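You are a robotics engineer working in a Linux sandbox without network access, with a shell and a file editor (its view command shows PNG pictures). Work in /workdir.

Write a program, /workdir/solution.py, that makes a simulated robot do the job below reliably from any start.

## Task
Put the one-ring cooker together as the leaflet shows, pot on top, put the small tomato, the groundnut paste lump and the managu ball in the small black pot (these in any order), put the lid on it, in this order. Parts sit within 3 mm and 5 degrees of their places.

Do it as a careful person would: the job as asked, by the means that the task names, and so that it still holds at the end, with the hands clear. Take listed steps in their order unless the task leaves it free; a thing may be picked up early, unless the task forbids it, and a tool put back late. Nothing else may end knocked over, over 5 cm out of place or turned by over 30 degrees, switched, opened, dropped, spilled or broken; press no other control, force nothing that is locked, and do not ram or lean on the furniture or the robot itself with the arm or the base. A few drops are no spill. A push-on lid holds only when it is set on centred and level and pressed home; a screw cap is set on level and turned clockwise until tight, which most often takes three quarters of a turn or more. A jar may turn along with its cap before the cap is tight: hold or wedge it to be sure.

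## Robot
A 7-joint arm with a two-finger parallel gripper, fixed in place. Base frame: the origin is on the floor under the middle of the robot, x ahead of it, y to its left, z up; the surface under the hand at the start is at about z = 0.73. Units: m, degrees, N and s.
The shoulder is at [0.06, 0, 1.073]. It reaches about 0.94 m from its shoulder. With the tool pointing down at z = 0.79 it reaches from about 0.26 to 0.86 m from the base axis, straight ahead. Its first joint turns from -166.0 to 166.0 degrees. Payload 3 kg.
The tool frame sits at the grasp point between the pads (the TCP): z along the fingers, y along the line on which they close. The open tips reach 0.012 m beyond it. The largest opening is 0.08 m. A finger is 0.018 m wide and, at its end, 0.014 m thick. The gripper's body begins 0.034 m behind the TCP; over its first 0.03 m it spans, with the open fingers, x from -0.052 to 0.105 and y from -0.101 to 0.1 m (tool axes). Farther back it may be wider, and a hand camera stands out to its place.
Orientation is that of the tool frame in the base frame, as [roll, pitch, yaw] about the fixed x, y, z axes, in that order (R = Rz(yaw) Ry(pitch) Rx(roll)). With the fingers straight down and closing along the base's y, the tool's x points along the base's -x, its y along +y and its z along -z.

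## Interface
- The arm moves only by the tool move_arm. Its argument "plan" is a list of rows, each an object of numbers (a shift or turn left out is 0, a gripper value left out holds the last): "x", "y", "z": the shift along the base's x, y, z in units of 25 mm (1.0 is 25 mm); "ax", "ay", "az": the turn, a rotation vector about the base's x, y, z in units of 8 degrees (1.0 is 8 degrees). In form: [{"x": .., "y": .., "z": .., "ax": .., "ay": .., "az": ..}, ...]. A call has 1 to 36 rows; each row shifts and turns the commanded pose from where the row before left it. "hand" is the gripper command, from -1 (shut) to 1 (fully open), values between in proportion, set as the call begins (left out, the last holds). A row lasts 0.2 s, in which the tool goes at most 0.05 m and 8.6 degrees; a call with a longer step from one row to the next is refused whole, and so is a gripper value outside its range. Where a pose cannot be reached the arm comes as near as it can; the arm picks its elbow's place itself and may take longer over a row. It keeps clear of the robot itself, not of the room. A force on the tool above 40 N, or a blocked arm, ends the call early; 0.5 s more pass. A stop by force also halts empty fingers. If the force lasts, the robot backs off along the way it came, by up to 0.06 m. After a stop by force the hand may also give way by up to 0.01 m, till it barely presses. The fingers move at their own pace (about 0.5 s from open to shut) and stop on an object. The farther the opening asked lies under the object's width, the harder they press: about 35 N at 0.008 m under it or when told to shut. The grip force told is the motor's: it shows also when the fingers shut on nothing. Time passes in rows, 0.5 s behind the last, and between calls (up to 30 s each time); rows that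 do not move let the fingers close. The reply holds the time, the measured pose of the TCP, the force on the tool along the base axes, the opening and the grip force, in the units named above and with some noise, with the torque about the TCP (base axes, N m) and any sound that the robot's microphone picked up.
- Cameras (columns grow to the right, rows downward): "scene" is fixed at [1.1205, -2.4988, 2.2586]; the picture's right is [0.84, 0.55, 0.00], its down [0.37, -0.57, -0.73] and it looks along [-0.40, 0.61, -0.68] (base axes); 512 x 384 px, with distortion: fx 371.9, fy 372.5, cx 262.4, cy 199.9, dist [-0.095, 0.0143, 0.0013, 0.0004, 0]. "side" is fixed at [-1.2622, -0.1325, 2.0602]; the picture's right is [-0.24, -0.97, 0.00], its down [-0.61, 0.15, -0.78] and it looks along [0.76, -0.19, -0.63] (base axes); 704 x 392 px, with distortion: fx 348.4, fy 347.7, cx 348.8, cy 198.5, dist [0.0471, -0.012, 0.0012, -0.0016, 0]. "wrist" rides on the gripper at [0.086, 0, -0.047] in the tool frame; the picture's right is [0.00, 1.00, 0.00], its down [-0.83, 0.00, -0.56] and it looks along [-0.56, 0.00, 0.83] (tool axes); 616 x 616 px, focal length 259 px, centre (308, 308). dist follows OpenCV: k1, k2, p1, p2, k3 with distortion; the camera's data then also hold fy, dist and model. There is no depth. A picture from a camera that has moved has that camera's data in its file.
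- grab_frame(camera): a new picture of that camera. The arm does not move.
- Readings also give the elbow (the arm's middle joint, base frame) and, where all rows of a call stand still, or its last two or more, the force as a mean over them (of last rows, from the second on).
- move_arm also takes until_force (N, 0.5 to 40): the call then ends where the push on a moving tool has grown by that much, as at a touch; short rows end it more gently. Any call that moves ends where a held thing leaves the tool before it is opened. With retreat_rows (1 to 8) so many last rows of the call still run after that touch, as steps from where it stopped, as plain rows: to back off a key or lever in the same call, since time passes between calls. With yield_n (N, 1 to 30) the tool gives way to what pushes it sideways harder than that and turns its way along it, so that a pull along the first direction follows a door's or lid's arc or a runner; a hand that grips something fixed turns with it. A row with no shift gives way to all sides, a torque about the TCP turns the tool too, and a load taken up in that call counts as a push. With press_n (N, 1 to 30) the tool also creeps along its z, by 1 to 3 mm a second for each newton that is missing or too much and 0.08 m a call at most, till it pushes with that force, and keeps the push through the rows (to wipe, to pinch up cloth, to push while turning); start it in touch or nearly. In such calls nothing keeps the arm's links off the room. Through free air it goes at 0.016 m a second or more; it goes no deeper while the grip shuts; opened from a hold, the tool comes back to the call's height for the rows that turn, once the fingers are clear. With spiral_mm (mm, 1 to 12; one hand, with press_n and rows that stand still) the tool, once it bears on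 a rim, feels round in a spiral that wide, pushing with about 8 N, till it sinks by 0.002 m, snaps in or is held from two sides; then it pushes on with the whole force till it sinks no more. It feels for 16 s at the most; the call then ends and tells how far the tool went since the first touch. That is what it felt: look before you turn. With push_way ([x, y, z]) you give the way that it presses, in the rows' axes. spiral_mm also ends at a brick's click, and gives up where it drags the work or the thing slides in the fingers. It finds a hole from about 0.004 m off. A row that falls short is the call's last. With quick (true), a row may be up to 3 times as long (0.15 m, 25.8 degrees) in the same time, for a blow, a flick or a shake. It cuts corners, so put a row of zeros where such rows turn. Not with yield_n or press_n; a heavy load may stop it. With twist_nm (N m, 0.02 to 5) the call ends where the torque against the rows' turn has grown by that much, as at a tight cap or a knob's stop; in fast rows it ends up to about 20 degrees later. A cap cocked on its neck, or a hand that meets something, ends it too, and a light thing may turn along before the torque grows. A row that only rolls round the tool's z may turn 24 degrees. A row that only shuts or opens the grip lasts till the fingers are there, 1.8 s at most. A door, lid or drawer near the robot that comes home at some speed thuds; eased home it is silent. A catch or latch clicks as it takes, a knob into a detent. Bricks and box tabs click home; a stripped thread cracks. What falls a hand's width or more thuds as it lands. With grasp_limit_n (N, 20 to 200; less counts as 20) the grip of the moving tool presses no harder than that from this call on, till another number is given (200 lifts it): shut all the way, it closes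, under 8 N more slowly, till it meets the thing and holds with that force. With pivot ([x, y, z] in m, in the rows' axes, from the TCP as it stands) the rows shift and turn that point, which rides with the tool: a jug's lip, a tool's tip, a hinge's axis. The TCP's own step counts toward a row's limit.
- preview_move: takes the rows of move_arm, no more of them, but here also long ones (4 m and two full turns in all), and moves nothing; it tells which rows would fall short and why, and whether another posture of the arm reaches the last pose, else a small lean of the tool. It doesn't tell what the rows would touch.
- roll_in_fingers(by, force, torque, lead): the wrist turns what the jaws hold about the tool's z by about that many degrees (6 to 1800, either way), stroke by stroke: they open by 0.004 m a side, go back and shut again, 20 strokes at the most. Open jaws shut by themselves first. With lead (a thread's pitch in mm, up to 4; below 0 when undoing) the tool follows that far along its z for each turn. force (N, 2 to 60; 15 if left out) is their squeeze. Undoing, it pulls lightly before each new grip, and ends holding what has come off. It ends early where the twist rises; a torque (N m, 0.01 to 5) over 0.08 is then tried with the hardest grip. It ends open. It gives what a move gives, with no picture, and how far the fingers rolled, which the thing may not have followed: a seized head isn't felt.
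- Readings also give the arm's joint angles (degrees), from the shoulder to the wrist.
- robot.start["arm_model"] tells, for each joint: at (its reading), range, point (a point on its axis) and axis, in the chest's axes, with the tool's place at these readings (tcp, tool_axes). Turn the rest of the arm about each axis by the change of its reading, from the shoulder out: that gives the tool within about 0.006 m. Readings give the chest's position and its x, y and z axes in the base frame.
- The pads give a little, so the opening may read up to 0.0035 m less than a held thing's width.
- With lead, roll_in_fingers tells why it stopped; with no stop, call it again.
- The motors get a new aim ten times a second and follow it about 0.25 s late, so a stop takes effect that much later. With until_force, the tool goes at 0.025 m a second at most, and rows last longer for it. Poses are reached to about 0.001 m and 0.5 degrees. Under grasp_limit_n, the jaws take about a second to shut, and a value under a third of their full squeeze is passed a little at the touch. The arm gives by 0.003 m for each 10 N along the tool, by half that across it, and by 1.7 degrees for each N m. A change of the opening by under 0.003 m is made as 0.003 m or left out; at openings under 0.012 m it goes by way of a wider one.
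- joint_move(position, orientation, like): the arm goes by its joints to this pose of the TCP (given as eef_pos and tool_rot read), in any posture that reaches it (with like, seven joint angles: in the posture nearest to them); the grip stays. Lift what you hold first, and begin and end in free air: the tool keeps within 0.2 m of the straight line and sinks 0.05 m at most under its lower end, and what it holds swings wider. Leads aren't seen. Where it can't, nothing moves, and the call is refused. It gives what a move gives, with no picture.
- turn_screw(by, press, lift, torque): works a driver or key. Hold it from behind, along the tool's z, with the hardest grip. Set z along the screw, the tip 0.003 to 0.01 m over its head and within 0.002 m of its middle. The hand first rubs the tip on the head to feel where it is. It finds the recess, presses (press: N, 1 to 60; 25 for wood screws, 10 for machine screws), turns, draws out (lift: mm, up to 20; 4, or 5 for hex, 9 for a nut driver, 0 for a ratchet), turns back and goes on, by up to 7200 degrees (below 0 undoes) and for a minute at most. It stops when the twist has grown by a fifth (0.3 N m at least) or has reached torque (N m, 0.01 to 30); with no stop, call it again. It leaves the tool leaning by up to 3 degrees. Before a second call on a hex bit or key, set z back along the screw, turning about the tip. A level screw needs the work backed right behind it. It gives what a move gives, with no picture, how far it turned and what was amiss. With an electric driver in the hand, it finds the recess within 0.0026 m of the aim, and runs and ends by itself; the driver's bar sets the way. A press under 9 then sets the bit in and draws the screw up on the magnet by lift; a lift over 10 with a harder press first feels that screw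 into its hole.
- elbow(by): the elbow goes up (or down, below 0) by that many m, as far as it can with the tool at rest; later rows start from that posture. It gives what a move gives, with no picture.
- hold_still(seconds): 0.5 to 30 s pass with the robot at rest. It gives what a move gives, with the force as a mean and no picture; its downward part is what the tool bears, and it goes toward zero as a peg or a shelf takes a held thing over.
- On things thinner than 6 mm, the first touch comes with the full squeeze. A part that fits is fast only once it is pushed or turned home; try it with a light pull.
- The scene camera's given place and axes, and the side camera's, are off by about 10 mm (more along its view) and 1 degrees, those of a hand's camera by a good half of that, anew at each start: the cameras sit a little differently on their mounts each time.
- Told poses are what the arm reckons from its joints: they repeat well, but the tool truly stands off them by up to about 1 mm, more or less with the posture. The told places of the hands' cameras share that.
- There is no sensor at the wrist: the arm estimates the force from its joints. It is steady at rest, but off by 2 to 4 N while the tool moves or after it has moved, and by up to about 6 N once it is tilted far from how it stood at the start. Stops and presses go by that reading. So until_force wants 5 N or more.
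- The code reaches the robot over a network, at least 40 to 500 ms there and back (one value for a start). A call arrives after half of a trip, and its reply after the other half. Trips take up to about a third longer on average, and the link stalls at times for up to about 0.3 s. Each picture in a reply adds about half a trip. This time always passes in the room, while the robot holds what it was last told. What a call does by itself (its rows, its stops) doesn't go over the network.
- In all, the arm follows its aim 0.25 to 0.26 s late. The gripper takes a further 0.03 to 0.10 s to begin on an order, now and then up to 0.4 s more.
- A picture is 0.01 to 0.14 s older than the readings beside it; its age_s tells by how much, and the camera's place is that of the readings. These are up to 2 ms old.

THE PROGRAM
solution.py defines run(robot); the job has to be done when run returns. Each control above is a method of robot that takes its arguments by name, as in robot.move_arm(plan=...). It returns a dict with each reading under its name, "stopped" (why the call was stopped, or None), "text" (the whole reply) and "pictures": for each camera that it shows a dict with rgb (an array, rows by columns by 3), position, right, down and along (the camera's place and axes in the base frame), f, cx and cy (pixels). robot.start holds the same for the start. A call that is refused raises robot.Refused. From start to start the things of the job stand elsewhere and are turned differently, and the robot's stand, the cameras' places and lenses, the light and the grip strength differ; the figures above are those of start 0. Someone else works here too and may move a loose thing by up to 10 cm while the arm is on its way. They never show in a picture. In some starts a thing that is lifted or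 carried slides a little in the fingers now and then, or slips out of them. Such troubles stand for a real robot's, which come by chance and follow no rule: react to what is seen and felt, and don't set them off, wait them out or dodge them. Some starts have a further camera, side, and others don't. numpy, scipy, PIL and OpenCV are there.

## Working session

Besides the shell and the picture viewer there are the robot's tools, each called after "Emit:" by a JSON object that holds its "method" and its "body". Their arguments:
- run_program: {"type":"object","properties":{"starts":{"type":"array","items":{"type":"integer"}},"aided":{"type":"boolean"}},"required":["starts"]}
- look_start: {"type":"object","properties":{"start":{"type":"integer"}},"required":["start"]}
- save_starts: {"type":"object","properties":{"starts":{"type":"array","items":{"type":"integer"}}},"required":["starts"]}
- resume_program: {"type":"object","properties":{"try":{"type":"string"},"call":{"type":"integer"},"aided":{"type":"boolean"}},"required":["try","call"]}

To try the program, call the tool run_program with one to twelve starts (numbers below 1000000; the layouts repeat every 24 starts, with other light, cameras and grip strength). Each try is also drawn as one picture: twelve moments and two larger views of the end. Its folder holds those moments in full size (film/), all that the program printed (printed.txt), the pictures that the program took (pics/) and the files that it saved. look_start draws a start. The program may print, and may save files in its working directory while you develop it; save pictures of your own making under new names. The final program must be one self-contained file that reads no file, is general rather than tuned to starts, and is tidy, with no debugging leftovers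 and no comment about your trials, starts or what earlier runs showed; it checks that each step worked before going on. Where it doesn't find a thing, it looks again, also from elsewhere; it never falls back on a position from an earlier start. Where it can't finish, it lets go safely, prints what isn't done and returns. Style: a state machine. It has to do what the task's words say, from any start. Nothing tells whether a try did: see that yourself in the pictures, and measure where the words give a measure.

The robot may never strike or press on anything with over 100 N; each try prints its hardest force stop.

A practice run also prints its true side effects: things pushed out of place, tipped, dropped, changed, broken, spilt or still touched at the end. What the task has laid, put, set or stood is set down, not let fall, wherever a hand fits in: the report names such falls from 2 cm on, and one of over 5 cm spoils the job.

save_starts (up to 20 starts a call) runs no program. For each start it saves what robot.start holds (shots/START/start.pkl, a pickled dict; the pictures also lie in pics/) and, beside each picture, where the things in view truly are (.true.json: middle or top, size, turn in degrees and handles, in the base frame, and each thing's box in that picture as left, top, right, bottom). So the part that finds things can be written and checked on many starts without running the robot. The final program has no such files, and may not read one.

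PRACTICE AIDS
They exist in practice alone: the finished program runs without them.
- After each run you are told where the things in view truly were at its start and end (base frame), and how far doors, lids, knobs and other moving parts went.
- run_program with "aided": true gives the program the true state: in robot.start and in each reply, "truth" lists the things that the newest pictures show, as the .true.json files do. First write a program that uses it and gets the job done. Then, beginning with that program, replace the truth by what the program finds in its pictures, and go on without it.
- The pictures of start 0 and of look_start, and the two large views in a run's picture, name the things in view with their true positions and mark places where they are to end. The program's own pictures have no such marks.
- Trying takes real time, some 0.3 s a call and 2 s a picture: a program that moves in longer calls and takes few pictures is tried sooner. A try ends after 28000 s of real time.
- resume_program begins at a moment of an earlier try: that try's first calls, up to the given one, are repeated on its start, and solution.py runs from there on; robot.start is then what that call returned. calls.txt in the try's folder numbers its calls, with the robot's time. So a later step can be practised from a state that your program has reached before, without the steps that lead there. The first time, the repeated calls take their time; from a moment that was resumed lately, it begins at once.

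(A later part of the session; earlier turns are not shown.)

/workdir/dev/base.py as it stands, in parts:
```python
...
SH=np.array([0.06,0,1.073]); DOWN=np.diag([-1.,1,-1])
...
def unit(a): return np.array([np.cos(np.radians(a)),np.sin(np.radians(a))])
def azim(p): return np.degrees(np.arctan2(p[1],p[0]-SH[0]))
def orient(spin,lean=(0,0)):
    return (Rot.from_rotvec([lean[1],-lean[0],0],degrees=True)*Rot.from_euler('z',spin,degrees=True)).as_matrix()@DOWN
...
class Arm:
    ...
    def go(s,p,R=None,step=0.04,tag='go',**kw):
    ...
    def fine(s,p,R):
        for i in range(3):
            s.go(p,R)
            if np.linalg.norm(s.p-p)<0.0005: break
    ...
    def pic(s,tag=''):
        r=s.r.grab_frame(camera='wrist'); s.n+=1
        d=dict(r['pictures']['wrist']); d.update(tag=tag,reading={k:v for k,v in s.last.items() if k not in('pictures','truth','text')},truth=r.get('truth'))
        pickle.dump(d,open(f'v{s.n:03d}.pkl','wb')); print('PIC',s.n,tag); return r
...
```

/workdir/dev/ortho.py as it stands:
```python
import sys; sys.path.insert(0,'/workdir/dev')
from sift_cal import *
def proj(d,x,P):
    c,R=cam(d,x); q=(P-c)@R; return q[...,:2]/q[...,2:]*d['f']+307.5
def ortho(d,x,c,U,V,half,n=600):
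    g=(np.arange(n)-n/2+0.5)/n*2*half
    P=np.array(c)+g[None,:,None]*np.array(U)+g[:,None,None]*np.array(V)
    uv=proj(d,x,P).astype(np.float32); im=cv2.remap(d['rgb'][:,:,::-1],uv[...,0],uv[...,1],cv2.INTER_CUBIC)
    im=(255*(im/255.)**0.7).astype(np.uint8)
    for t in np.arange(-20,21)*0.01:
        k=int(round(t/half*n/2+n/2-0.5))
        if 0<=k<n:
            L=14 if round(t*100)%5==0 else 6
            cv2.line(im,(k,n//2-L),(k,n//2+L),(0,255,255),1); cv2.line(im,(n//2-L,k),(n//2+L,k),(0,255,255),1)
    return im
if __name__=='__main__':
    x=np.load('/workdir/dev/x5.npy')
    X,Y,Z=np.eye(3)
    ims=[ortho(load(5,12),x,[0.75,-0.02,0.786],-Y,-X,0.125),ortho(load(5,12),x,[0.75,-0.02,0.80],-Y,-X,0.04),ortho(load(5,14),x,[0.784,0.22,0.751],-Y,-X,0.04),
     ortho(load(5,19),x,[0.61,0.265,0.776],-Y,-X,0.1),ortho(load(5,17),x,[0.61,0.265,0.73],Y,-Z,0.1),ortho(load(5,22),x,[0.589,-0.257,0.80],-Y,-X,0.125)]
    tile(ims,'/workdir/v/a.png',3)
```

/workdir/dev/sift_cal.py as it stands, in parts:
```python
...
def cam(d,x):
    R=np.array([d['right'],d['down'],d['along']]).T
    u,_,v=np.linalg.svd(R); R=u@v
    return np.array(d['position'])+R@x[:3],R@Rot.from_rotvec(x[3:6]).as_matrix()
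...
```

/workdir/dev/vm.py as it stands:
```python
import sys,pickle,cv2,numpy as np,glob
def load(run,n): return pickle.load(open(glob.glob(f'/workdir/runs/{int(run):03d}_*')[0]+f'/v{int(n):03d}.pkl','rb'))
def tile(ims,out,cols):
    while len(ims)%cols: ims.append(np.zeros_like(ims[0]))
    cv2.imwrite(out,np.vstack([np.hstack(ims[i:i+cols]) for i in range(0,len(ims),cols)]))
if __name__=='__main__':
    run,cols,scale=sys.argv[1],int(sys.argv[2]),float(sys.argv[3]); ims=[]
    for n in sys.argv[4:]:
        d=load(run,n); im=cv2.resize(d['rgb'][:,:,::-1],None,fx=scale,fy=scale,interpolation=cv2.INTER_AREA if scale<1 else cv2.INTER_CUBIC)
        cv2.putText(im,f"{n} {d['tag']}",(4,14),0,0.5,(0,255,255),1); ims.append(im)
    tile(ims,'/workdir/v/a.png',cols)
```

View /workdir/v/a.png

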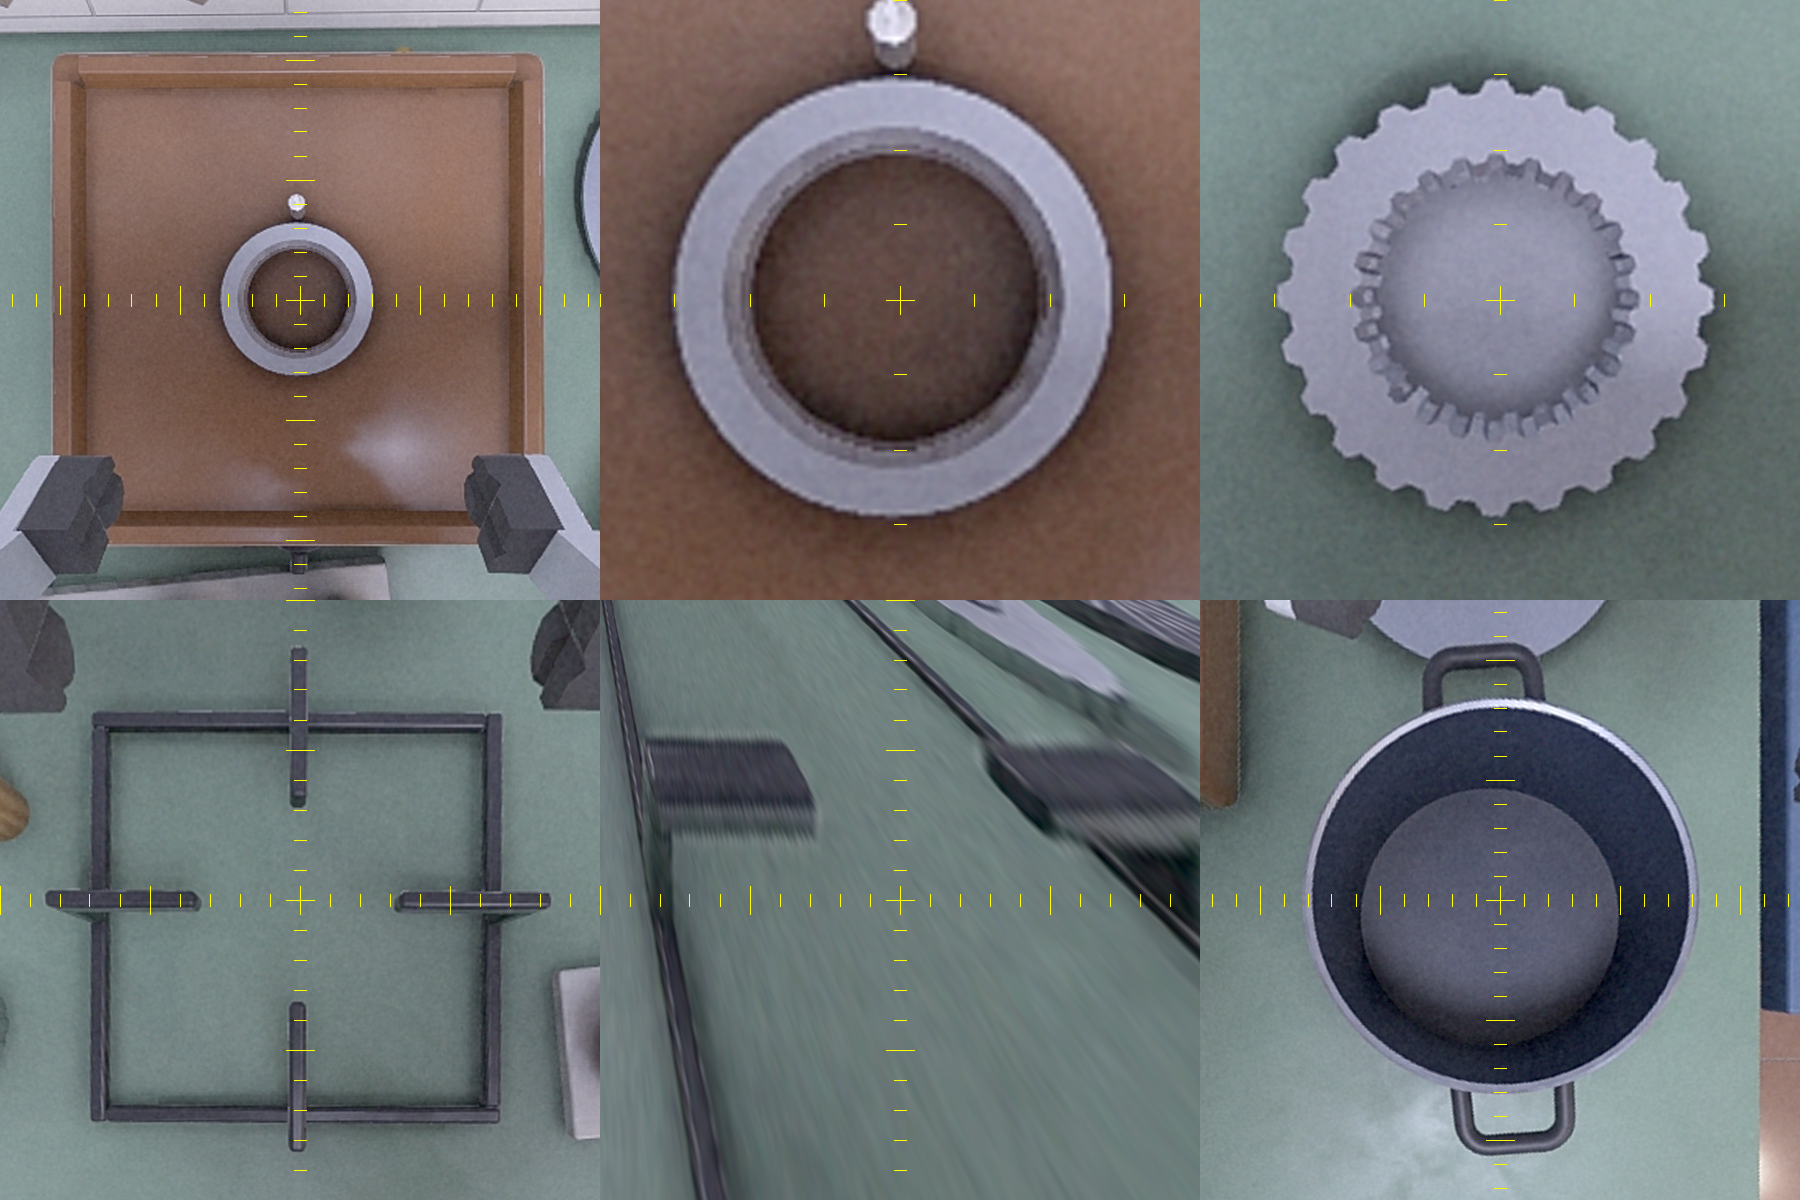

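```bash
cd /workdir; cat > dev/dims.py <<'E'
import sys; sys.path.insert(0,'/workdir/dev')
from ortho import *
from scipy.ndimage import map_coordinates
def ring(r,z,n=48): a=np.arange(n)*2*np.pi/n; return np.c_[r*np.cos(a),r*np.sin(a),np.full(n,z)]
def measure(d,x,P,feat,span):
    """P vertex cloud; returns (i,j,t) hull samples and found uv, normal"""
    c,R=cam(d,x)
    if ((P-c)@R[:,2]).min()<0.02: return None
    uv=proj(d,x,P); h=cv2.convexHull(uv.astype(np.float32),returnPoints=False,clockwise=False)[:,0]
    i=h; j=np.roll(h,-1); L=np.linalg.norm(uv[j]-uv[i],axis=1); cs=np.r_[0,np.cumsum(L)]
    s=np.arange(1,cs[-1],3.0); k=np.searchsorted(cs,s)-1; t=(s-cs[k])/L[k]; i=i[k]; j=j[k]
    p=proj(d,x,P[i]*(1-t[:,None])+P[j]*t[:,None]); T=uv[j]-uv[i]; T/=np.linalg.norm(T,axis=1)[:,None]; n=np.c_[T[:,1],-T[:,0]]
    ok=(p>10).all(1)&(p<606).all(1)&(p[:,1]<585)&~((p[:,1]>395)&((p[:,0]<200)|(p[:,0]>395)))
    if ok.sum()<10: return None
    i,j,t,p,T,n=[a[ok] for a in (i,j,t,p,T,n)]
    o=np.arange(-span-1,span+1.01,0.5)
    g=(p[:,None,None]+o[None,:,None,None]*n[:,None,None]+np.array([-1,0,1])[None,None,:,None]*T[:,None,None]).astype(np.float32)
    pr=cv2.remap(d['rgb'].astype(np.float32),g[...,0].reshape(len(p),-1),g[...,1].reshape(len(p),-1),cv2.INTER_CUBIC).reshape(len(p),-1,3,3).mean(2)
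    gr=(pr[:,:-2]-pr[:,2:])@np.array(feat); m=gr[:,1:-1].argmax(1)+1; r=np.arange(len(p))
    a,b,c=gr[r,m-1],gr[r,m],gr[r,m+1]; ok=(b>=a)&(b>=c)&(b>4)
    off=o[m+1]+0.25*(a-c)/np.minimum(a-2*b+c,-1e-6)
    return i[ok],j[ok],t[ok],(p+off[:,None]*n)[ok],n[ok]
def fit(D,x,shapes,q0,free_x=False,spans=(5,3,2,1.5,1.5),prior=0.01,show=None):
    q=np.array(q0,float); x=x.copy(); nq=len(q)
    for span in spans:
        M=[]
        for vi,d in enumerate(D):
            for si,(P,feat) in enumerate(shapes(q)):
                m=measure(d,x,P,feat,span)
                if m is not None and len(m[0])>5: M.append((vi,si,*m))
        def res(z):
            S=shapes(z[:nq]); xx=z[nq:] if free_x else x; o=[]
            for vi,si,i,j,t,f,n in M:
                P=S[si][0]; o.append(((proj(D[vi],xx,P[i]*(1-t[:,None])+P[j]*t[:,None])-f)*n).sum(1))
            return np.r_[np.concatenate(o),(z[:nq]-q0)/prior*0.3]
        r=least_squares(res,np.r_[q,x] if free_x else q,loss='cauchy',f_scale=max(0.4,span/4),x_scale=0.001)
        q=r.x[:nq]; x=r.x[nq:] if free_x else x
    print('n',len(r.fun),'med',np.median(abs(r.fun)).round(3),np.round(q*1000,2), (np.round(x[:3]*1000,2),np.round(np.degrees(x[3:]),3)) if free_x else '')
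    return q,x
LUM=[1/3]*3; DARK=[-1/3]*3; BLUE=[0,0,1]; BROWN=[1,-1,0]
def box(c,h,rr=0,ch=0):
    s=np.array([[a,b,e] for a in(-1,1) for b in(-1,1) for e in(-1,1)]); h=np.array(h)
    if not rr: return np.array(c)+s*h
    dirs=np.array([[a,b,e] for a in(0,.5,1) for b in(0,.5,1) for e in(0,.5,1) if max(a,b,e)==1]); dirs/=np.linalg.norm(dirs,axis=1)[:,None]
    return np.array(c)+(s[:,None]*(h-rr+rr*dirs)[None]).reshape(-1,3)
def put(P,x,y,yaw=0,z=0.73): return P@Rot.from_euler('z',yaw).as_matrix().T+[x,y,z]
if __name__=='__main__':
    x=np.load('/workdir/dev/x5.npy'); D=[load(5,i) for i in range(1,27)]
    print('joint: ring x y r z | lid x y r z | pot x y r z | crown x y r z')
    sh=lambda q:[(put(ring(q[4*k+2],q[4*k+3]),q[4*k],q[4*k+1]),f) for k,f in enumerate((BLUE,BLUE,DARK,BLUE))]
    q,x=fit(D,x,sh,[.7503,-.019,.029,.07, .805,-.252,.081,.012, .589,-.257,.076,.078, .784,.22,.0285,.021],True)
    np.save('/workdir/dev/x5b.npy',x)
    print('ring inner'); fit(D[3:13],x,lambda p:[(put(ring(p[0],p[1]),*q[:2]),[0,0,-1])],[.023,.07],spans=(2,1.5,1.5))
    print('pot outer'); fit(D[21:24],x,lambda p:[(put(ring(p[0],p[1]),*q[8:10]),LUM)],[.079,.078],spans=(2,1.5,1.5))
    print('pot floor'); fit(D[21:24],x,lambda p:[(put(ring(p[0],p[1]),*q[8:10]),LUM)],[.074,.004])
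    print('pot body rb'); fit(D,x,lambda p:[(put(np.r_[ring(p[0],p[1]),ring(.078,.077)],*q[8:10]),[0,-1,0])],[.077,.0])
    print('cap x y r z0 z1'); fit(D[12:16]+D[3:12],x,lambda p:[(put(np.r_[ring(p[2],p[3]),ring(p[2],p[4])],p[0],p[1]),[0,-1,0])],[.877,.307,.028,.009,.015])
    print('knob r z0 z1'); fit(D[21:]+D[3:12],x,lambda p:[(put(np.r_[ring(p[0],p[1]),ring(p[0],p[2])],*q[4:6]),DARK)],[.016,.031,.041])
    print('cooker x y yaw hx hy ztop rr zb'); fit(D[:13],x,lambda p:[(put(box([0,0,(p[5]+p[7])/2],[p[3],p[4],(p[5]-p[7])/2],p[6]),p[0],p[1],p[2]),BROWN)],[.75,-.02,0,.105,.105,.055,.008,0.0])
    def sup(p):
        o=[]
        for k in range(4):
            a=p[2]+k*np.pi/2
            o.append((put(box([p[3],0,p[5]],[p[4],.085,p[5]],.001),p[0],p[1],a),[0,-1,0]))
            o.append((put(box([(p[6]+p[7])/2,0,(p[9]+p[10])/2],[(p[7]-p[6])/2,p[8],(p[10]-p[9])/2],.001),p[0],p[1],a),[0,-1,0]))
        return o
    print('support x y yaw rbar hw hh | r0 r1 hw z0 z1'); fit(D[15:21],x,sup,[.61,.265,0,.082,.003,.003,.034,.085,.003,.038,.046],spans=(3,2,1.5,1.5))
    def hand(p):
        o=[]
        for k in range(2):
            a=p[0]+k*np.pi
            o.append((put(box([p[1],0,p[2]],[p[3]+1e-5,p[4],p[3]+1e-5],p[3]),*q[8:10],a),[0,-1,0]))
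        return o
    print('handle yaw r z rad halfw'); fit(D[21:24]+D[1:3],x,hand,[np.radians(4),.106,.066,.004,.024],spans=(4,3,2,1.5))
E
time python3 dev/dims.py
```

```text
joint: ring x y r z | lid x y r z | pot x y r z | crown x y r z
n 4490 med 0.165 [ 750.49  -19.35   29.11   69.55  805.44 -251.33   81.12    8.63  589.33
 -256.66   75.64   77.24  785.34  220.94   28.28   20.1 ] (array([ 3.21, -1.07,  4.34]), array([-0.304,  0.334, -0.062]))
ring inner
n 583 med 0.18 [22.68 69.68] 
pot outer
n 586 med 0.553 [79.42 76.04] 
pot floor
n 289 med 0.185 [70.74  4.58] 
pot body rb
n 991 med 0.842 [75.25  0.13] 
cap x y r z0 z1
n 447 med 0.316 [877.35 307.58  27.79   5.16  12.2 ] 
knob r z0 z1
n 366 med 0.148 [15.64 30.3  38.87] 
cooker x y yaw hx hy ztop rr zb
n 2920 med 0.269 [ 7.5042e+02 -1.9360e+01 -3.8000e-01  1.0501e+02  1.0499e+02  5.8010e+01
  8.7600e+00  9.3100e+00] 
support x y yaw rbar hw hh | r0 r1 hw z0 z1
n 2962 med 0.23 [610.31 265.77  -5.38  81.66   3.23   2.68  34.46  84.73   2.61  33.48
  44.57] 
handle yaw r z rad halfw
n 260 med 0.152 [ 74.75 102.85  66.57   4.26  19.18] 
real	0m4.452s
user	0m8.023s
sys	0m0.076s
```

```bash
cd /workdir; cat > dev/proto.py <<'E'
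import sys
def reach(p,lean):
    t=np.radians(lean); r=np.hypot(p[0]-SH[0],p[1])
    return np.hypot(r-0.207*np.sin(t)-0.088*np.cos(t),p[2]+0.207*np.cos(t)-0.088*np.sin(t)-SH[2])
def truth(a,name):
    for t in a.r.grab_frame(camera='side')['truth']:
        if t['name']==name: return t
def pick(a,p,R,w,tag,close=True):
    p=np.array(p); a.go([*a.p[:2],max(a.p[2],0.93)]); 
    hi=p+[0,0,0.17]
    a.go(hi,R,hand=w/0.04-1); a.go(p+[0,0,0.04],R); a.pic(tag+' pre'); a.go(p+[0,0,0.01],R); a.fine(p,R); a.pic(tag+' at')
    if close: a.hand(0)
def lift(a,tag,z=0.93):
    a.go(a.p+[0,0,0.02],step=0.005); a.pic(tag+' lifted'); a.go([*a.p[:2],z]); print(a.r.hold_still(seconds=1)['force'])
def place(a,p,R,tag,w,above=0.02):
    p=np.array(p)
    a.go([*p[:2],a.p[2]],R); a.go(p+[0,0,above+0.01],R);a.fine(p+[0,0,above],R); a.pic(tag+' hover')
    a.go(p+[0,0,-0.012],R,step=0.001,until_force=5,tag='TOUCH'); a.pic(tag+' down'); a.hand(w); a.go(a.p+[0,0,0.05]); 
    for t in a.pic(tag+' after')['truth']:
        if tag in t['name']: print('TRUTH',t)
def run(robot):
    sys.stdout=open('log.txt','w',buffering=1)
    a=Arm(robot); C=np.array([0.7502,-0.02,0.73])
    pick(a,[0.784,0.22,0.7465],orient(17),0.08,'crown'); lift(a,'crown')
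    place(a,C+[0,0,0.061+0.0165],orient(0),'crown',0.08)
    p=np.array([0.877,0.307,0.746]); az=azim(p); p[:2]-=0.003*unit(az)
    pick(a,p,orient(az+180,35*unit(az)),0.08,'cap'); lift(a,'cap')
    place(a,C+[-0.003,0,0.076+0.016],orient(180,35*unit(0)),'cap',0.08)
    pick(a,[0.61-0.045,0.265,0.73+0.040],orient(0),0.03,'support'); lift(a,'support')
    place(a,C+[-0.045,0,0.055+0.040],orient(0),'support',0.03)
    p=np.array([*(np.array([0.589,-0.257])+0.077*unit(-176-90)),0.73+0.078-0.018])
    pick(a,p,orient(4),0.03,'pot'); lift(a,'pot',0.97)
    place(a,C+[-0.077,0,0.101+0.06],orient(90),'pot',0.03)
    for name,p,k in (('tomato',[0.556,0.122,0.762],0),('managu',[0.563,0.043,0.762],1),('paste',[0.571,-0.037,0.76],2)):
        a.go([*a.p[:2],1.0]); a.go([*p[:2],1.0],orient(95))
        pick(a,p,orient(95),0.07,name,False)
        for w in np.arange(0.056,0.036,-0.001):
            a.hand(w+0.005); L=a.hand(w)
            if L['finger_force']>3: break
        lift(a,name,0.98); a.pic(name+' high')
        s=(90,30,-30)[k]; d=unit(s)*(1,-1,1)[k]
        q=C+[*(0.036*d),0.101+0.078-0.034]
        place(a,q+[0,0,0.004],orient(s),name,a.last['opening']+0.008,above=0.02)
    a.go([*a.p[:2],1.0]); a.go([0.75,-0.25,1.0],orient(-20))
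    pick(a,[0.805,-0.252,0.73+0.033],orient(-20),0.06,'lid'); lift(a,'lid',0.99)
    place(a,C+[0,0,0.101+0.078-0.007+0.033],orient(0),'lid',0.06)
    a.go([0.62,-0.02,1.08]); a.pic('end')
E
cat dev/base.py dev/proto.py > solution.py
```

```text
(no output)
```

Emit:
{"method": "run_program", "body": {"starts": [2], "aided": true}}

```text
start 2: the program ran to its end; ended at 371 s after 286 calls; force stops 9, the hardest at 62 N; side effects: none; picture: runs/006_start2/film.png
truly, at the start (base frame, m): burner crown middle [0.784, 0.22, 0.74], turned 37.0 degrees; little burner cap middle [0.877, 0.307, 0.737], turned -13.0 degrees; square pan support middle [0.61, 0.265, 0.753], turned 0.0 degrees; small black pot middle [0.589, -0.257, 0.769], turned -176.0 degrees; small tomato middle [0.556, 0.122, 0.757], turned 25.0 degrees; groundnut paste lump middle [0.571, -0.037, 0.755], turned -85.0 degrees; managu ball middle [0.563, 0.043, 0.758], turned -85.0 degrees; steel pot lid middle [0.805, -0.252, 0.75], turned -90.0 degrees; prep board middle [0.563, 0.042, 0.734], turned -85.0 degrees; one-ring cooker middle [0.748, -0.02, 0.769], turned -90.0 degrees; crank grip middle [0.655, 0.39, 0.758], turned -90.0 degrees; upper burr middle [0.565, 0.415, 0.74], turned -90.0 degrees
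truly, at the end (base frame, m): burner crown middle [0.775, 0.218, 0.74], turned 34.0 degrees; little burner cap middle [0.876, 0.307, 0.737], turned -13.0 degrees; square pan support middle [0.567, 0.238, 0.753], turned 1.0 degrees; small black pot middle [0.734, -0.019, 0.769], turned -86.0 degrees; small tomato middle [0.753, 0.013, 0.752], turned 19.0 degrees; groundnut paste lump middle [0.581, -0.04, 0.755], turned -84.0 degrees; managu ball middle [0.721, -0.039, 0.754], turned -149.0 degrees; steel pot lid middle [0.747, -0.019, 0.827], turned -71.0 degrees; prep board middle [0.563, 0.038, 0.734], turned -85.0 degrees
```

```bash
cd /workdir; R=$(ls -d runs/* | tail -1); grep -v '^go.*[0-9]  F' $R/log.txt | grep -v 'PIC.*\(pre\|at\|hover\|down\|after\)$' | cut -c1-200 | awk '!/^hand/ || $4>0.25'
```

```text
hand 0 0.0567 43.9 F [1.2, 0.0, 0.1] None
PIC 3 crown lifted
go [0.7836 0.2197 0.93  ] err [-0.6  0.4 -5.5] 0.1 stopped in row 5: the held thing left the tool; the commanded pose is  F [2.1, 2.3, 0.4] M [-0.27, 0.16, 0.1] g 0.0 25.9 [15 47  3 69 -2 64  1] 13.0
[1.6, 1.9, 0.8]
TOUCH [ 0.7502 -0.02    0.7955] err [-0.3  0.4  4.7] 0.2 stopped in row 31: the force on the tool changed by as much as was ask F [-0.5, 0.6, 0.9] M [-0.04, -0.04, 0.09] g 0.0 26.0 [ 0 45 -2 92  2 42 
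go [0.8742 0.3059 0.786 ] err [ 8.   3.1 46.9] 0.9 stopped in row 4: the force on the tool passed its limit at 44 N (the  F [0.0, -2.4, -13.6] M [-0.17, -0.06, 0.09] g 0.0092 0.0 [   6   74   27   52 
go [0.8742 0.3059 0.756 ] err [16.4  4.6 71.2] 3.2 stopped in row 2: the force on the tool passed its limit at 40 N (the  F [-0.1, -1.0, 1.8] M [0.22, -0.02, 0.28] g 0.0082 0.1 [   7   77   25   48  -
go [0.8742 0.3059 0.746 ] err [13.   4.1 62. ] 3.1 stopped in row 3: the force on the tool passed its limit at 45 N (the  F [-0.5, -0.6, 3.7] M [0.24, -0.06, 0.1] g 0.008 0.0 [   7   79   25   47  -42
go [0.8742 0.3059 0.746 ] err [14.8  4.  61.8] 3.9 stopped in row 2: the force on the tool passed its limit at 51 N (the  F [-1.1, -1.6, 3.2] M [0.25, -0.4, 0.17] g 0.0082 0.0 [   8   79   24   47  -4
go [0.8742 0.3059 0.746 ] err [15.3  4.1 61.7] 4.2 stopped in row 2: the force on the tool passed its limit at 62 N (the  F [-3.6, -0.7, 7.9] M [0.21, -0.18, 0.21] g 0.008 0.1 [   8   80   24   46  -4
hand 0 0.0 34.2 F [-0.6, -1.9, 8.2] None
PIC 9 cap lifted
[-0.6, -3.4, 0.4]
TOUCH [ 0.7472 -0.02    0.81  ] err [0.1 0.5 0.6] 0.2  F [-0.5, -0.9, 1.8] M [0.19, -0.17, 0.17] g 0.0 34.0 [  -2   44   -9  109  -54  -12 -130] 69.7
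TRUTH {'name': 'little burner cap', 'centre': [0.876, 0.307, 0.737], 'size': [0.056, 0.056, 0.015], 'yaw': -13.0, 'tilt': 0, 'foot_top_z': [0.73, 0.745]}
go [0.565 0.265 0.78 ] err [-0.9  0.3  8.1] 0.4 stopped in row 1: the force on the tool passed its limit at 40 N (the  F [-0.4, 0.9, -0.2] M [-0.1, -0.01, 0.04] g 0.03 0.1 [ 20  32   8 122  -8  28  33
go [0.565 0.265 0.77 ] err [ 6.3  3.8 17.3] 2.5 stopped in row 1: the force on the tool passed its limit at 46 N (the  F [-0.5, -2.7, 4.0] M [0.35, -0.07, 0.1] g 0.03 0.1 [ 19  32   8 122  -7  24  32]
hand 0 0.0 31.6 F [0.4, -0.9, 35.7] None
PIC 15 support lifted
[1.7, 1.1, -0.7]
TOUCH [ 0.7052 -0.02    0.813 ] err [-0.1  0.1 -0.2] 0.2  F [0.3, 1.5, 2.0] M [-0.12, -0.06, 0.07] g 0.0 31.5 [ -2  38   0 105   0  38  -2] 105.8
TRUTH {'name': 'square pan support', 'centre': [0.567, 0.238, 0.753], 'size': [0.17, 0.17, 0.046], 'yaw': 1.0, 'tilt': 0, 'foot_top_z': [0.73, 0.776]}
hand 0 0.0053 44.4 F [-0.3, -1.5, 1.7] None
PIC 21 pot lifted
[0.5, -0.2, -3.2]
TOUCH [ 0.6732 -0.02    0.879 ] err [ 0.  -0.4 -0.6] 0.2  F [1.6, -0.6, -3.6] M [0.0, 0.46, 0.04] g 0.0046 43.8 [ -9  26   8 113  -5  41 -88] 136.7
TRUTH {'name': 'small black pot', 'centre': [0.73, -0.019, 0.769], 'size': [0.221, 0.158, 0.078], 'yaw': -86.0, 'tilt': 0, 'foot_top_z': [0.73, 0.808]}
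TRUTH {'name': 'pot', 'top': [0.73, -0.019, 0.734], 'size': [0.106, 0.106], 'yaw': -86.0}
TRUTH {'name': 'steel pot lid', 'centre': [0.805, -0.252, 0.75], 'size': [0.162, 0.162, 0.041], 'yaw': -90.0, 'tilt': 0, 'foot_top_z': [0.73, 0.771]}
hand 0.04699999999999999 0.0468 1.2 F [0.8, 1.3, -1.1] None
hand 0.04599999999999999 0.0462 1.5 F [0.6, 1.3, -1.1] None
hand 0.04499999999999999 0.0449 5.9 F [0.5, 1.3, -1.1] stopped in row 3: the held thing left the tool; the commanded pose is now the measured one
PIC 27 tomato lifted
[1.0, -2.1, 0.0]
PIC 28 tomato high
TOUCH [0.7502 0.016  0.867 ] err [ 0.1  0.2 -0.9] 0.4  F [0.3, -0.3, -0.6] M [-0.06, 0.06, -0.05] g 0.0449 5.0 [ -7  39  10  93  -8  48 -84] 198.9
TRUTH {'name': 'small tomato', 'centre': [0.75, 0.013, 0.752], 'size': [0.049, 0.049, 0.037], 'yaw': 19.0, 'tilt': 8, 'foot_top_z': [0.73, 0.775]}
hand 0.048999999999999995 0.0481 4.9 F [1.5, -1.3, -0.4] None
PIC 34 managu lifted
[0.9, 0.6, -0.2]
PIC 35 managu high
TOUCH [ 0.719 -0.038  0.867] err [ 0.6  0.7 -1.2] 0.4  F [-0.6, -1.6, 2.3] M [0.15, -0.07, 0.04] g 0.0481 4.7 [ -8  34   5 102  -5  45 -31] 248.8
hand 0.0561 0.0561 0.3 F [-0.6, -1.6, 2.7] None
TRUTH {'name': 'managu ball', 'centre': [0.718, -0.038, 0.754], 'size': [0.054, 0.052, 0.04], 'yaw': -150.0, 'tilt': 0, 'foot_top_z': [0.734, 0.774]}
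go [ 0.571 -0.037  0.77 ] err [0.3 1.2 3.9] 0.3 stopped in row 1: the force on the tool passed its limit at 40 N (the  F [0.8, -0.2, 0.0] M [0.09, 0.01, 0.1] g 0.0701 0.1 [-12  28   6 133  -9  19 -92]
go [ 0.571 -0.037  0.76 ] err [3.1 0.7 9.1] 3.6 stopped in row 1: the force on the tool passed its limit at 42 N (the  F [-0.9, -1.2, 0.7] M [0.26, -0.17, 0.01] g 0.0701 0.1 [-12  28   6 134 -10  14 -
hand 0.04199999999999999 0.0409 2.1 F [-2.0, 2.3, -0.7] stopped in row 2: the held thing left the tool; the commanded pose is now the measured one
hand 0.04099999999999999 0.0397 1.9 F [-1.5, 0.2, 0.5] stopped in row 3: the held thing left the tool; the commanded pose is now the measured one
hand 0.03999999999999999 0.0399 1.1 F [-1.1, 0.1, 0.2] stopped in row 3: the held thing left the tool; the commanded pose is now the measured one
hand 0.038999999999999986 0.0378 2.9 F [-0.5, 0.5, 2.5] stopped in row 2: the held thing left the tool; the commanded pose is now the measured one
hand 0.04299999999999998 0.0428 0.6 F [-0.6, 0.5, 0.0] None
hand 0.037999999999999985 0.0378 1.2 F [-1.4, 0.7, -0.4] None
hand 0.04199999999999998 0.042 0.5 F [-1.2, 0.6, -0.5] None
hand 0.036999999999999984 0.0351 5.8 F [-1.2, -0.5, -0.7] stopped in row 3: the held thing left the tool; the commanded pose is now the measured one
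PIC 41 paste lifted
[0.2, 0.1, 0.0]
PIC 42 paste high
TOUCH [ 0.7814 -0.038   0.867 ] err [-0.9  0.1 -1.3] 0.1  F [2.0, -0.5, 0.7] M [0.01, 0.13, 0.03] g 0.0378 0.1 [-2 44 -1 83  1 52 26] 334.9
hand 0 0.0307 44.0 F [0.6, -2.1, -1.7] None
PIC 48 lid lifted
[-0.1, 0.1, -1.7]
TOUCH [ 0.7502 -0.02    0.923 ] err [-0.2  0.1 -1.2] 0.1  F [0.7, 0.3, -2.6] M [-0.04, 0.02, 0.12] g 0.0307 44.3 [-4 34  2 93 -2 54 -1] 366.0
TRUTH {'name': 'steel pot lid', 'centre': [0.747, -0.019, 0.827], 'size': [0.162, 0.162, 0.041], 'yaw': -71.0, 'tilt': 8, 'foot_top_z': [0.792, 0.862]}
PIC 52 end
```

```bash
cd /workdir; python3 dev/vm.py 6 5 0.6 2 3 4 7 8 13 14 20 21 22 23 24 29 39 52
```

```text
(no output)
```

View /workdir/v/a.png

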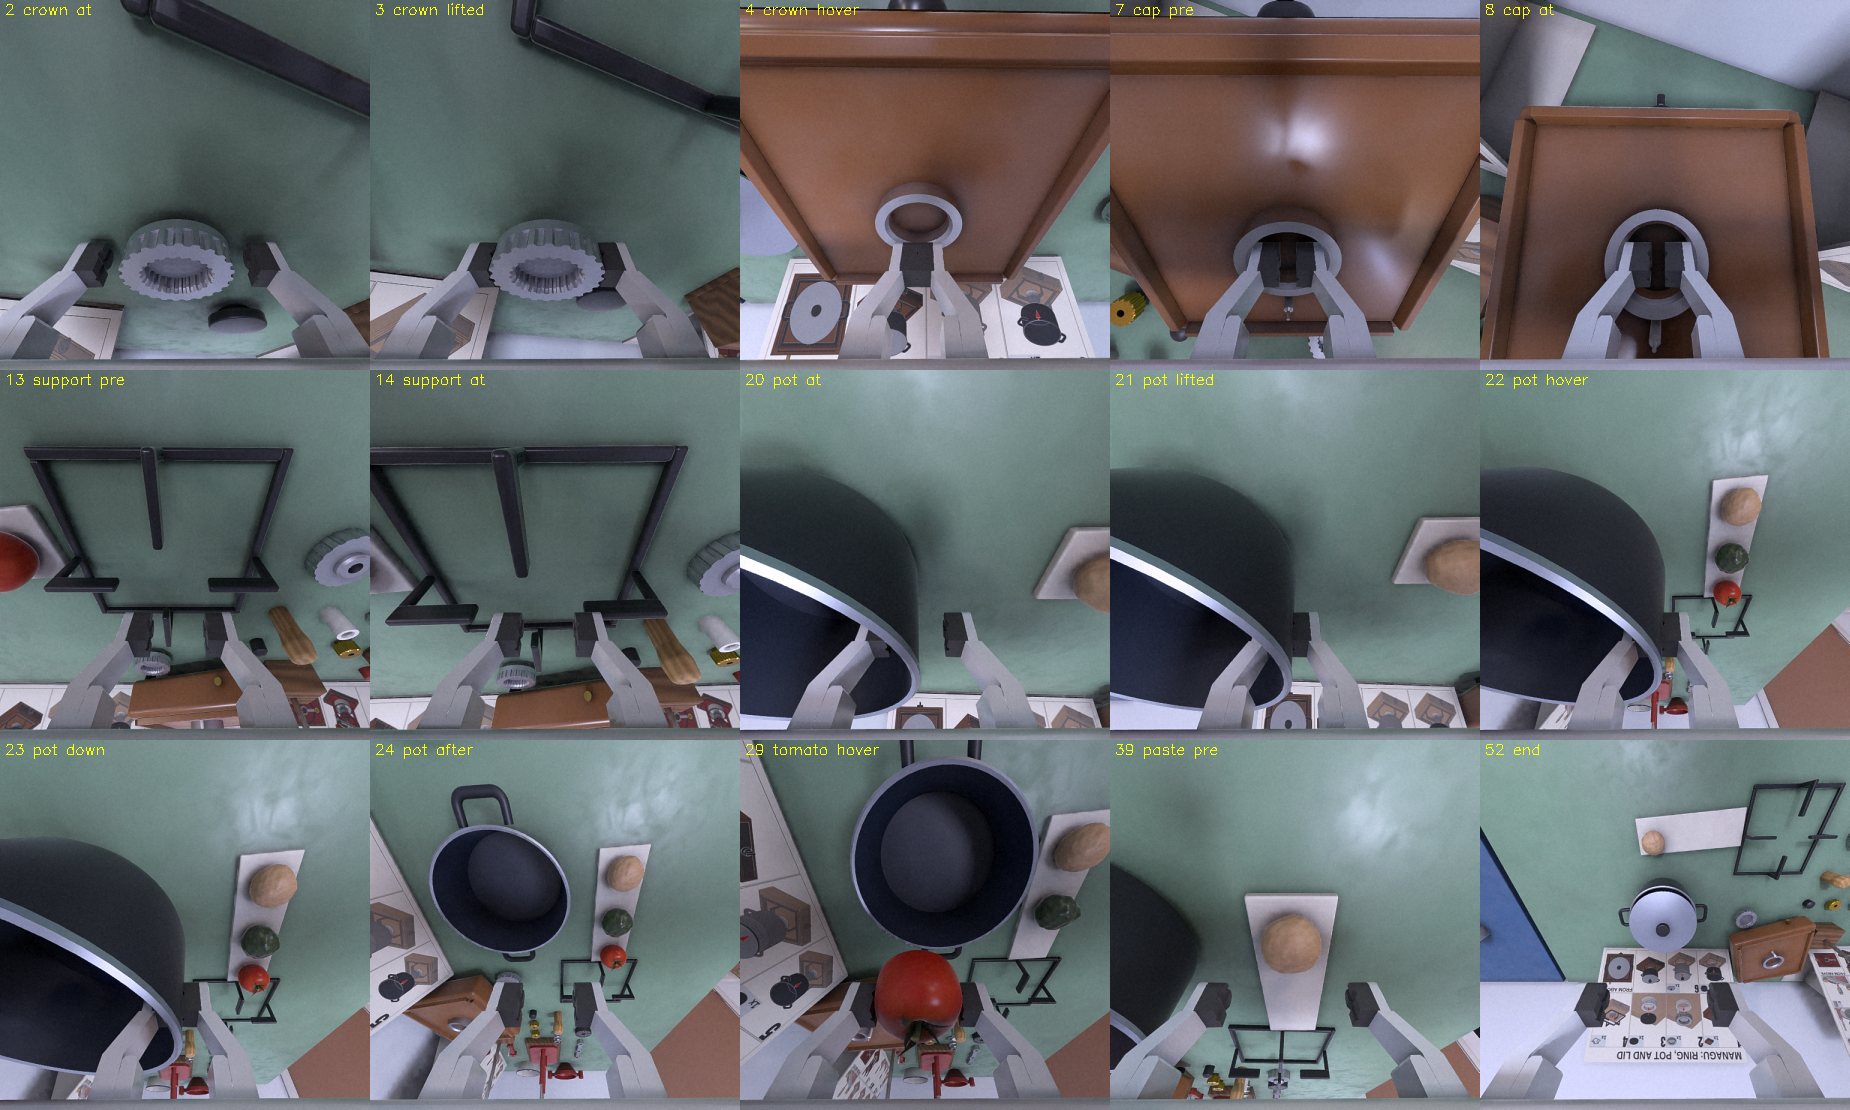

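View /workdir/runs/006_start2/film.png

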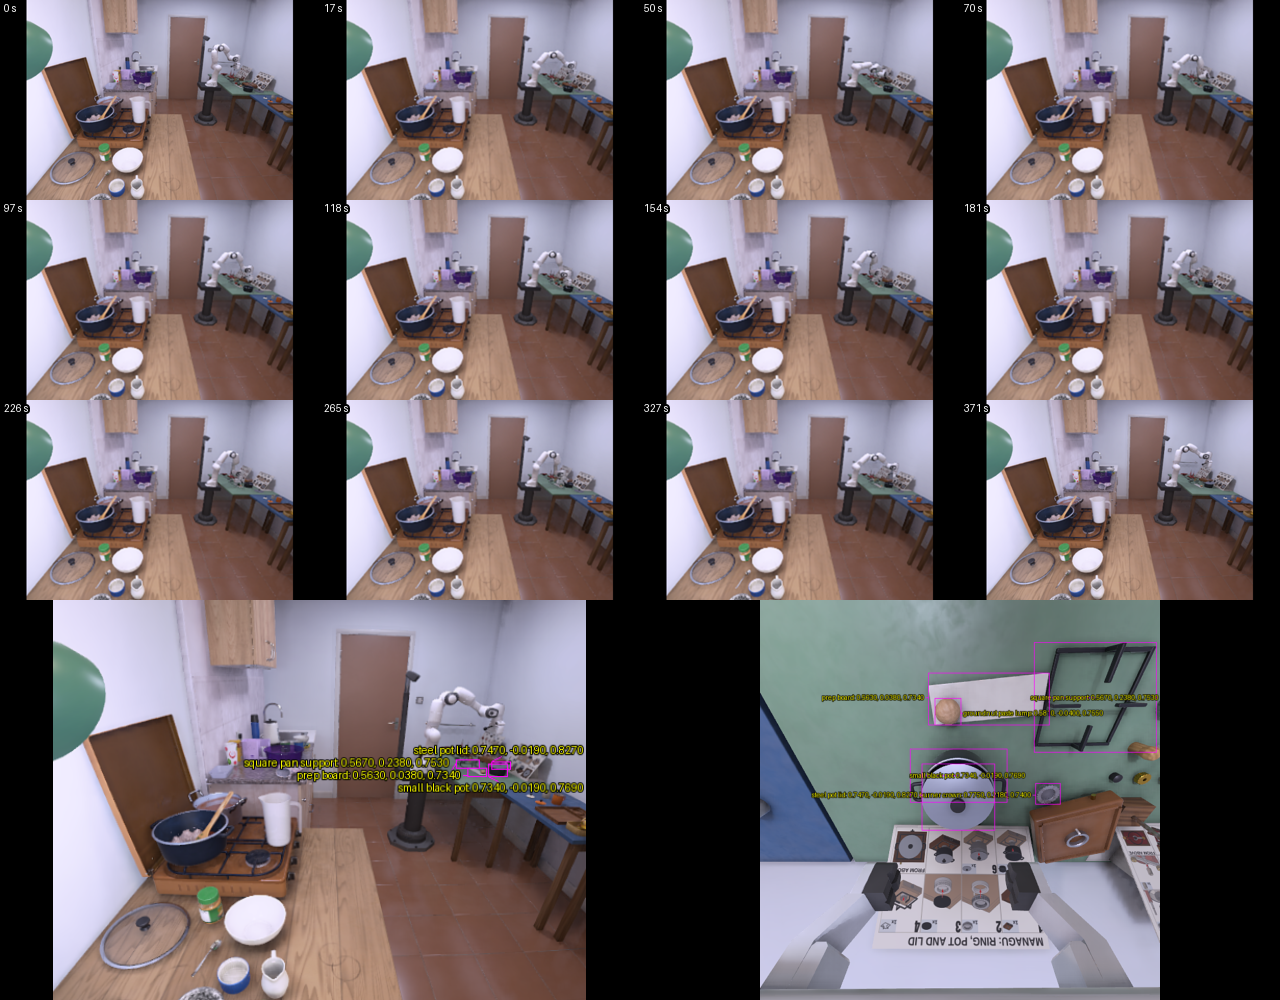

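```bash
cd /workdir; python3 - <<'E'
s=open('dev/proto.py').read()
s=s.replace("""    p=np.array(p)
    a.go([*p[:2],a.p[2]],R); a.go(""","""    p=np.array(p)
    a.go([*p[:2],a.p[2]],R); assert a.last['opening']>0.002; a.go(""")
s=s.replace("if close: a.hand(0)","assert not a.last['stopped']\n    if close: a.hand(0)")
s=s.replace("a.go([*a.p[:2],z]); print","a.go([*a.p[:2],z],step=0.02); print")
s=s.replace("0.055+0.040","0.058+0.040").replace("0.101","0.104")
s=s.replace("def run(robot):\n","def run(robot):\n    try: job(robot)\n    except AssertionError: print('ABORT')\ndef job(robot):\n")
open('dev/proto.py','w').write(s)
E
cat dev/base.py dev/proto.py > solution.py
cat > dev/lg.sh <<'E'
R=$(ls -d /workdir/runs/$1*); grep -v '^go.*[0-9]  F' $R/log.txt | grep -v 'PIC.*\(pre\|at\|hover\|down\|after\)$' | sed 's/stopped in row//; s/the force on the tool changed by as much as was ask/touch/; s/the commanded pose is now the measured one//' | cut -c1-190 | awk '!/^hand/ || $4>0.25'
E
```

```text
(no output)
```

Emit:
{"method": "run_program", "body": {"starts": [26], "aided": true}}

```text
start 26: the program ran to its end; ended at 243 s after 196 calls; force stops 5, the hardest at 53 N; side effects: none; picture: runs/007_start26/film.png
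truly, at the start (base frame, m): burner crown middle [0.784, 0.22, 0.74], turned 37.0 degrees; little burner cap middle [0.877, 0.307, 0.737], turned -13.0 degrees; square pan support middle [0.61, 0.265, 0.753], turned 0.0 degrees; small black pot middle [0.589, -0.257, 0.769], turned -176.0 degrees; small tomato middle [0.556, 0.122, 0.757], turned 25.0 degrees; pot top [0.589, -0.257, 0.734], turned -176.0 degrees; groundnut paste lump middle [0.571, -0.037, 0.755], turned -85.0 degrees; managu ball middle [0.563, 0.043, 0.758], turned -85.0 degrees; steel pot lid middle [0.805, -0.252, 0.75], turned -90.0 degrees; upper burr middle [0.565, 0.415, 0.74], turned -90.0 degrees; crank grip middle [0.655, 0.39, 0.758], turned -90.0 degrees; lower burr middle [0.565, 0.505, 0.737], turned -90.0 degrees; spacer collar middle [0.655, 0.455, 0.745], turned -90.0 degrees; prep board middle [0.563, 0.042, 0.734], turned -85.0 degrees; feed worm middle [0.655, 0.518, 0.747], turned -90.0 degrees; spindle cap middle [0.73, 0.382, 0.74], turned -90.0 degrees
truly, at the end (base frame, m): burner crown middle [0.751, -0.02, 0.802], turned 20.0 degrees; little burner cap middle [0.751, -0.019, 0.813], turned -33.0 degrees; square pan support middle [0.753, -0.019, 0.811], turned 0.0 degrees; small black pot middle [0.751, -0.018, 0.873], turned -91.0 degrees; small tomato middle [0.754, 0.016, 0.856], turned 19.0 degrees; pot top [0.751, -0.018, 0.838], turned -91.0 degrees; groundnut paste lump middle [0.571, -0.037, 0.755], turned -85.0 degrees; managu ball middle [0.724, -0.037, 0.858], turned -149.0 degrees; steel pot lid middle [0.805, -0.252, 0.75], turned -90.0 degrees; prep board middle [0.563, 0.042, 0.734], turned -85.0 degrees; one-ring cooker middle [0.749, -0.02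, 0.769], turned -90.0 degrees; leaflet middle [0.993, -0.012, 0.863], turned -89.0 degrees; crank grip middle [0.655, 0.39, 0.758], turned -90.0 degrees; spindle cap middle [0.73, 0.382, 0.74], turned -90.0 degrees
```

```bash
cd /workdir; bash dev/lg.sh 007
```

```text
hand 0 0.057 26.8 F [2.1, -2.1, 1.2] None
PIC 3 crown lifted
[2.2, -1.1, 0.2]
TOUCH [ 0.7502 -0.02    0.7955] err [ 0.4  0.1 17.1] 0.3  19: touch F [1.0, 0.3, 2.7] M [-0.04, 0.14, 0.07] g 0.057 26.8 [  8  45 -11  92  11  44  -8] 25.0
TRUTH {'name': 'burner crown', 'centre': [0.75, -0.02, 0.802], 'size': [0.058, 0.058, 0.021], 'yaw': 20.0, 'tilt': 0, 'foot_top_z': [0.792, 0.813]}
hand 0 0.0544 26.7 F [0.5, 0.4, -0.8] None
PIC 9 cap lifted
[0.5, -0.4, -2.7]
TOUCH [ 0.7472 -0.02    0.81  ] err [ 0.7  0.4 18.2] 0.3  18: touch F [-0.9, 0.0, 0.0] M [0.14, -0.18, 0.18] g 0.0544 27.3 [  -3   40   -5  113  -38  -11 -147] 57.7
TRUTH {'name': 'little burner cap', 'centre': [0.75, -0.019, 0.813], 'size': [0.056, 0.056, 0.015], 'yaw': -33.0, 'tilt': 0, 'foot_top_z': [0.806, 0.821]}
TRUTH {'name': 'spindle cap', 'centre': [0.73, 0.382, 0.74], 'size': [0.022, 0.022, 0.02], 'yaw': -90.0, 'tilt': 0, 'foot_top_z': [0.73, 0.75]}
hand 0 0.0059 26.9 F [2.4, 0.3, 0.6] None
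PIC 15 support lifted
[2.1, -0.1, -2.4]
TOUCH [ 0.7052 -0.02    0.816 ] err [ 0.1  0.6 11.4] 0.2  24: touch F [1.0, -0.6, 0.7] M [-0.05, 0.22, 0.06] g 0.0059 27.3 [  6  36  -8 105   8  40  -7] 91.0
TRUTH {'name': 'square pan support', 'centre': [0.75, -0.019, 0.811], 'size': [0.17, 0.17, 0.046], 'yaw': 0.0, 'tilt': 0, 'foot_top_z': [0.788, 0.834]}
hand 0 0.0056 27.6 F [1.3, 0.7, 2.8] None
PIC 21 pot lifted
[3.0, 0.8, -3.9]
TOUCH [ 0.6732 -0.02    0.882 ] err [ 1.   0.  21.6] 0.7  14: touch F [1.2, -0.5, -1.1] M [0.02, -0.01, 0.15] g 0.0048 26.4 [ -2  23   1 113   0  43 -92] 118.6
TRUTH {'name': 'small black pot', 'centre': [0.745, -0.019, 0.873], 'size': [0.221, 0.158, 0.078], 'yaw': -91.0, 'tilt': 0, 'foot_top_z': [0.834, 0.912]}
TRUTH {'name': 'pot', 'top': [0.745, -0.019, 0.838], 'size': [0.106, 0.106], 'yaw': -91.0}
TRUTH {'name': 'steel pot lid', 'centre': [0.805, -0.252, 0.75], 'size': [0.162, 0.162, 0.041], 'yaw': -90.0, 'tilt': 0, 'foot_top_z': [0.73, 0.771]}
hand 0.04699999999999999 0.047 0.6 F [1.8, -0.5, 0.1] None
hand 0.04599999999999999 0.0466 1.5 F [2.1, -0.4, 0.2] None
hand 0.04499999999999999 0.0455 2.5 F [1.9, -0.2, 0.2] None
hand 0.04399999999999999 0.0451 4.2 F [2.0, -0.2, 0.2] None
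PIC 27 tomato lifted
[1.7, -0.3, -1.8]
PIC 28 tomato high
TOUCH [0.7502 0.016  0.87  ] err [0.6 0.3 8.3] 0.2  27: touch F [3.5, -1.0, 1.9] M [0.04, 0.3, -0.01] g 0.0451 4.2 [  0  38   2  93  -1  49 -88] 184.2
TRUTH {'name': 'small tomato', 'centre': [0.751, 0.016, 0.857], 'size': [0.049, 0.049, 0.037], 'yaw': 20.0, 'tilt': 0, 'foot_top_z': [0.838, 0.875]}
hand 0.051 0.05 3.9 F [1.8, -1.1, 1.0] None
PIC 34 managu lifted
[1.1, 0.0, -0.7]
PIC 35 managu high
TOUCH [ 0.719 -0.038  0.87 ] err [ 0.1 -0.4  8.3] 0.4  26: touch F [0.5, -0.6, 2.9] M [0.04, 0.11, 0.04] g 0.05 4.3 [  0  33  -4 102   2  46 -35] 228.4
TRUTH {'name': 'managu ball', 'centre': [0.719, -0.038, 0.858], 'size': [0.054, 0.052, 0.04], 'yaw': -149.0, 'tilt': 0, 'foot_top_z': [0.838, 0.878]}
go [ 0.571 -0.037  0.8  ] err [ 0.8 -0.1 72.5] 0.2  4: the force on the tool passed its limit at 40 N (the  F [1.3, -0.2, 1.1] M [-0.07, 0.16, 0.01] g 0.0699 0.0 [ -5  13   1 135  -1  32 -98
go [ 0.571 -0.037  0.77 ] err [-0.5  0.3 27.5] 0.1  3: the force on the tool passed its limit at 40 N (the  F [0.2, -0.6, 1.8] M [0.05, 0.15, 0.08] g 0.0699 0.0 [ -5  24   1 134  -1  22 -98]
go [ 0.571 -0.037  0.76 ] err [ 2.6  0.  31.7] 3.4  1: the force on the tool passed its limit at 40 N (the  F [0.8, -0.5, -0.1] M [-0.02, 0.17, -0.08] g 0.0699 0.0 [ -6  25   2 136  -1  16 -
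go [ 0.571 -0.037  0.76 ] err [ 2.9  0.3 27.3] 5.4  1: the force on the tool passed its limit at 41 N (the  F [0.3, -1.3, 0.0] M [0.09, 0.1, -0.08] g 0.0699 0.0 [ -7  25   2 136  -1  13 -99]
go [ 0.571 -0.037  0.76 ] err [ 5.5 -0.7 28. ] 6.8  1: the force on the tool passed its limit at 53 N (the  F [1.5, -1.0, 1.3] M [0.06, 0.28, -0.01] g 0.0699 0.0 [ -8  26   3 137  -1  11 -99
ABORT
```

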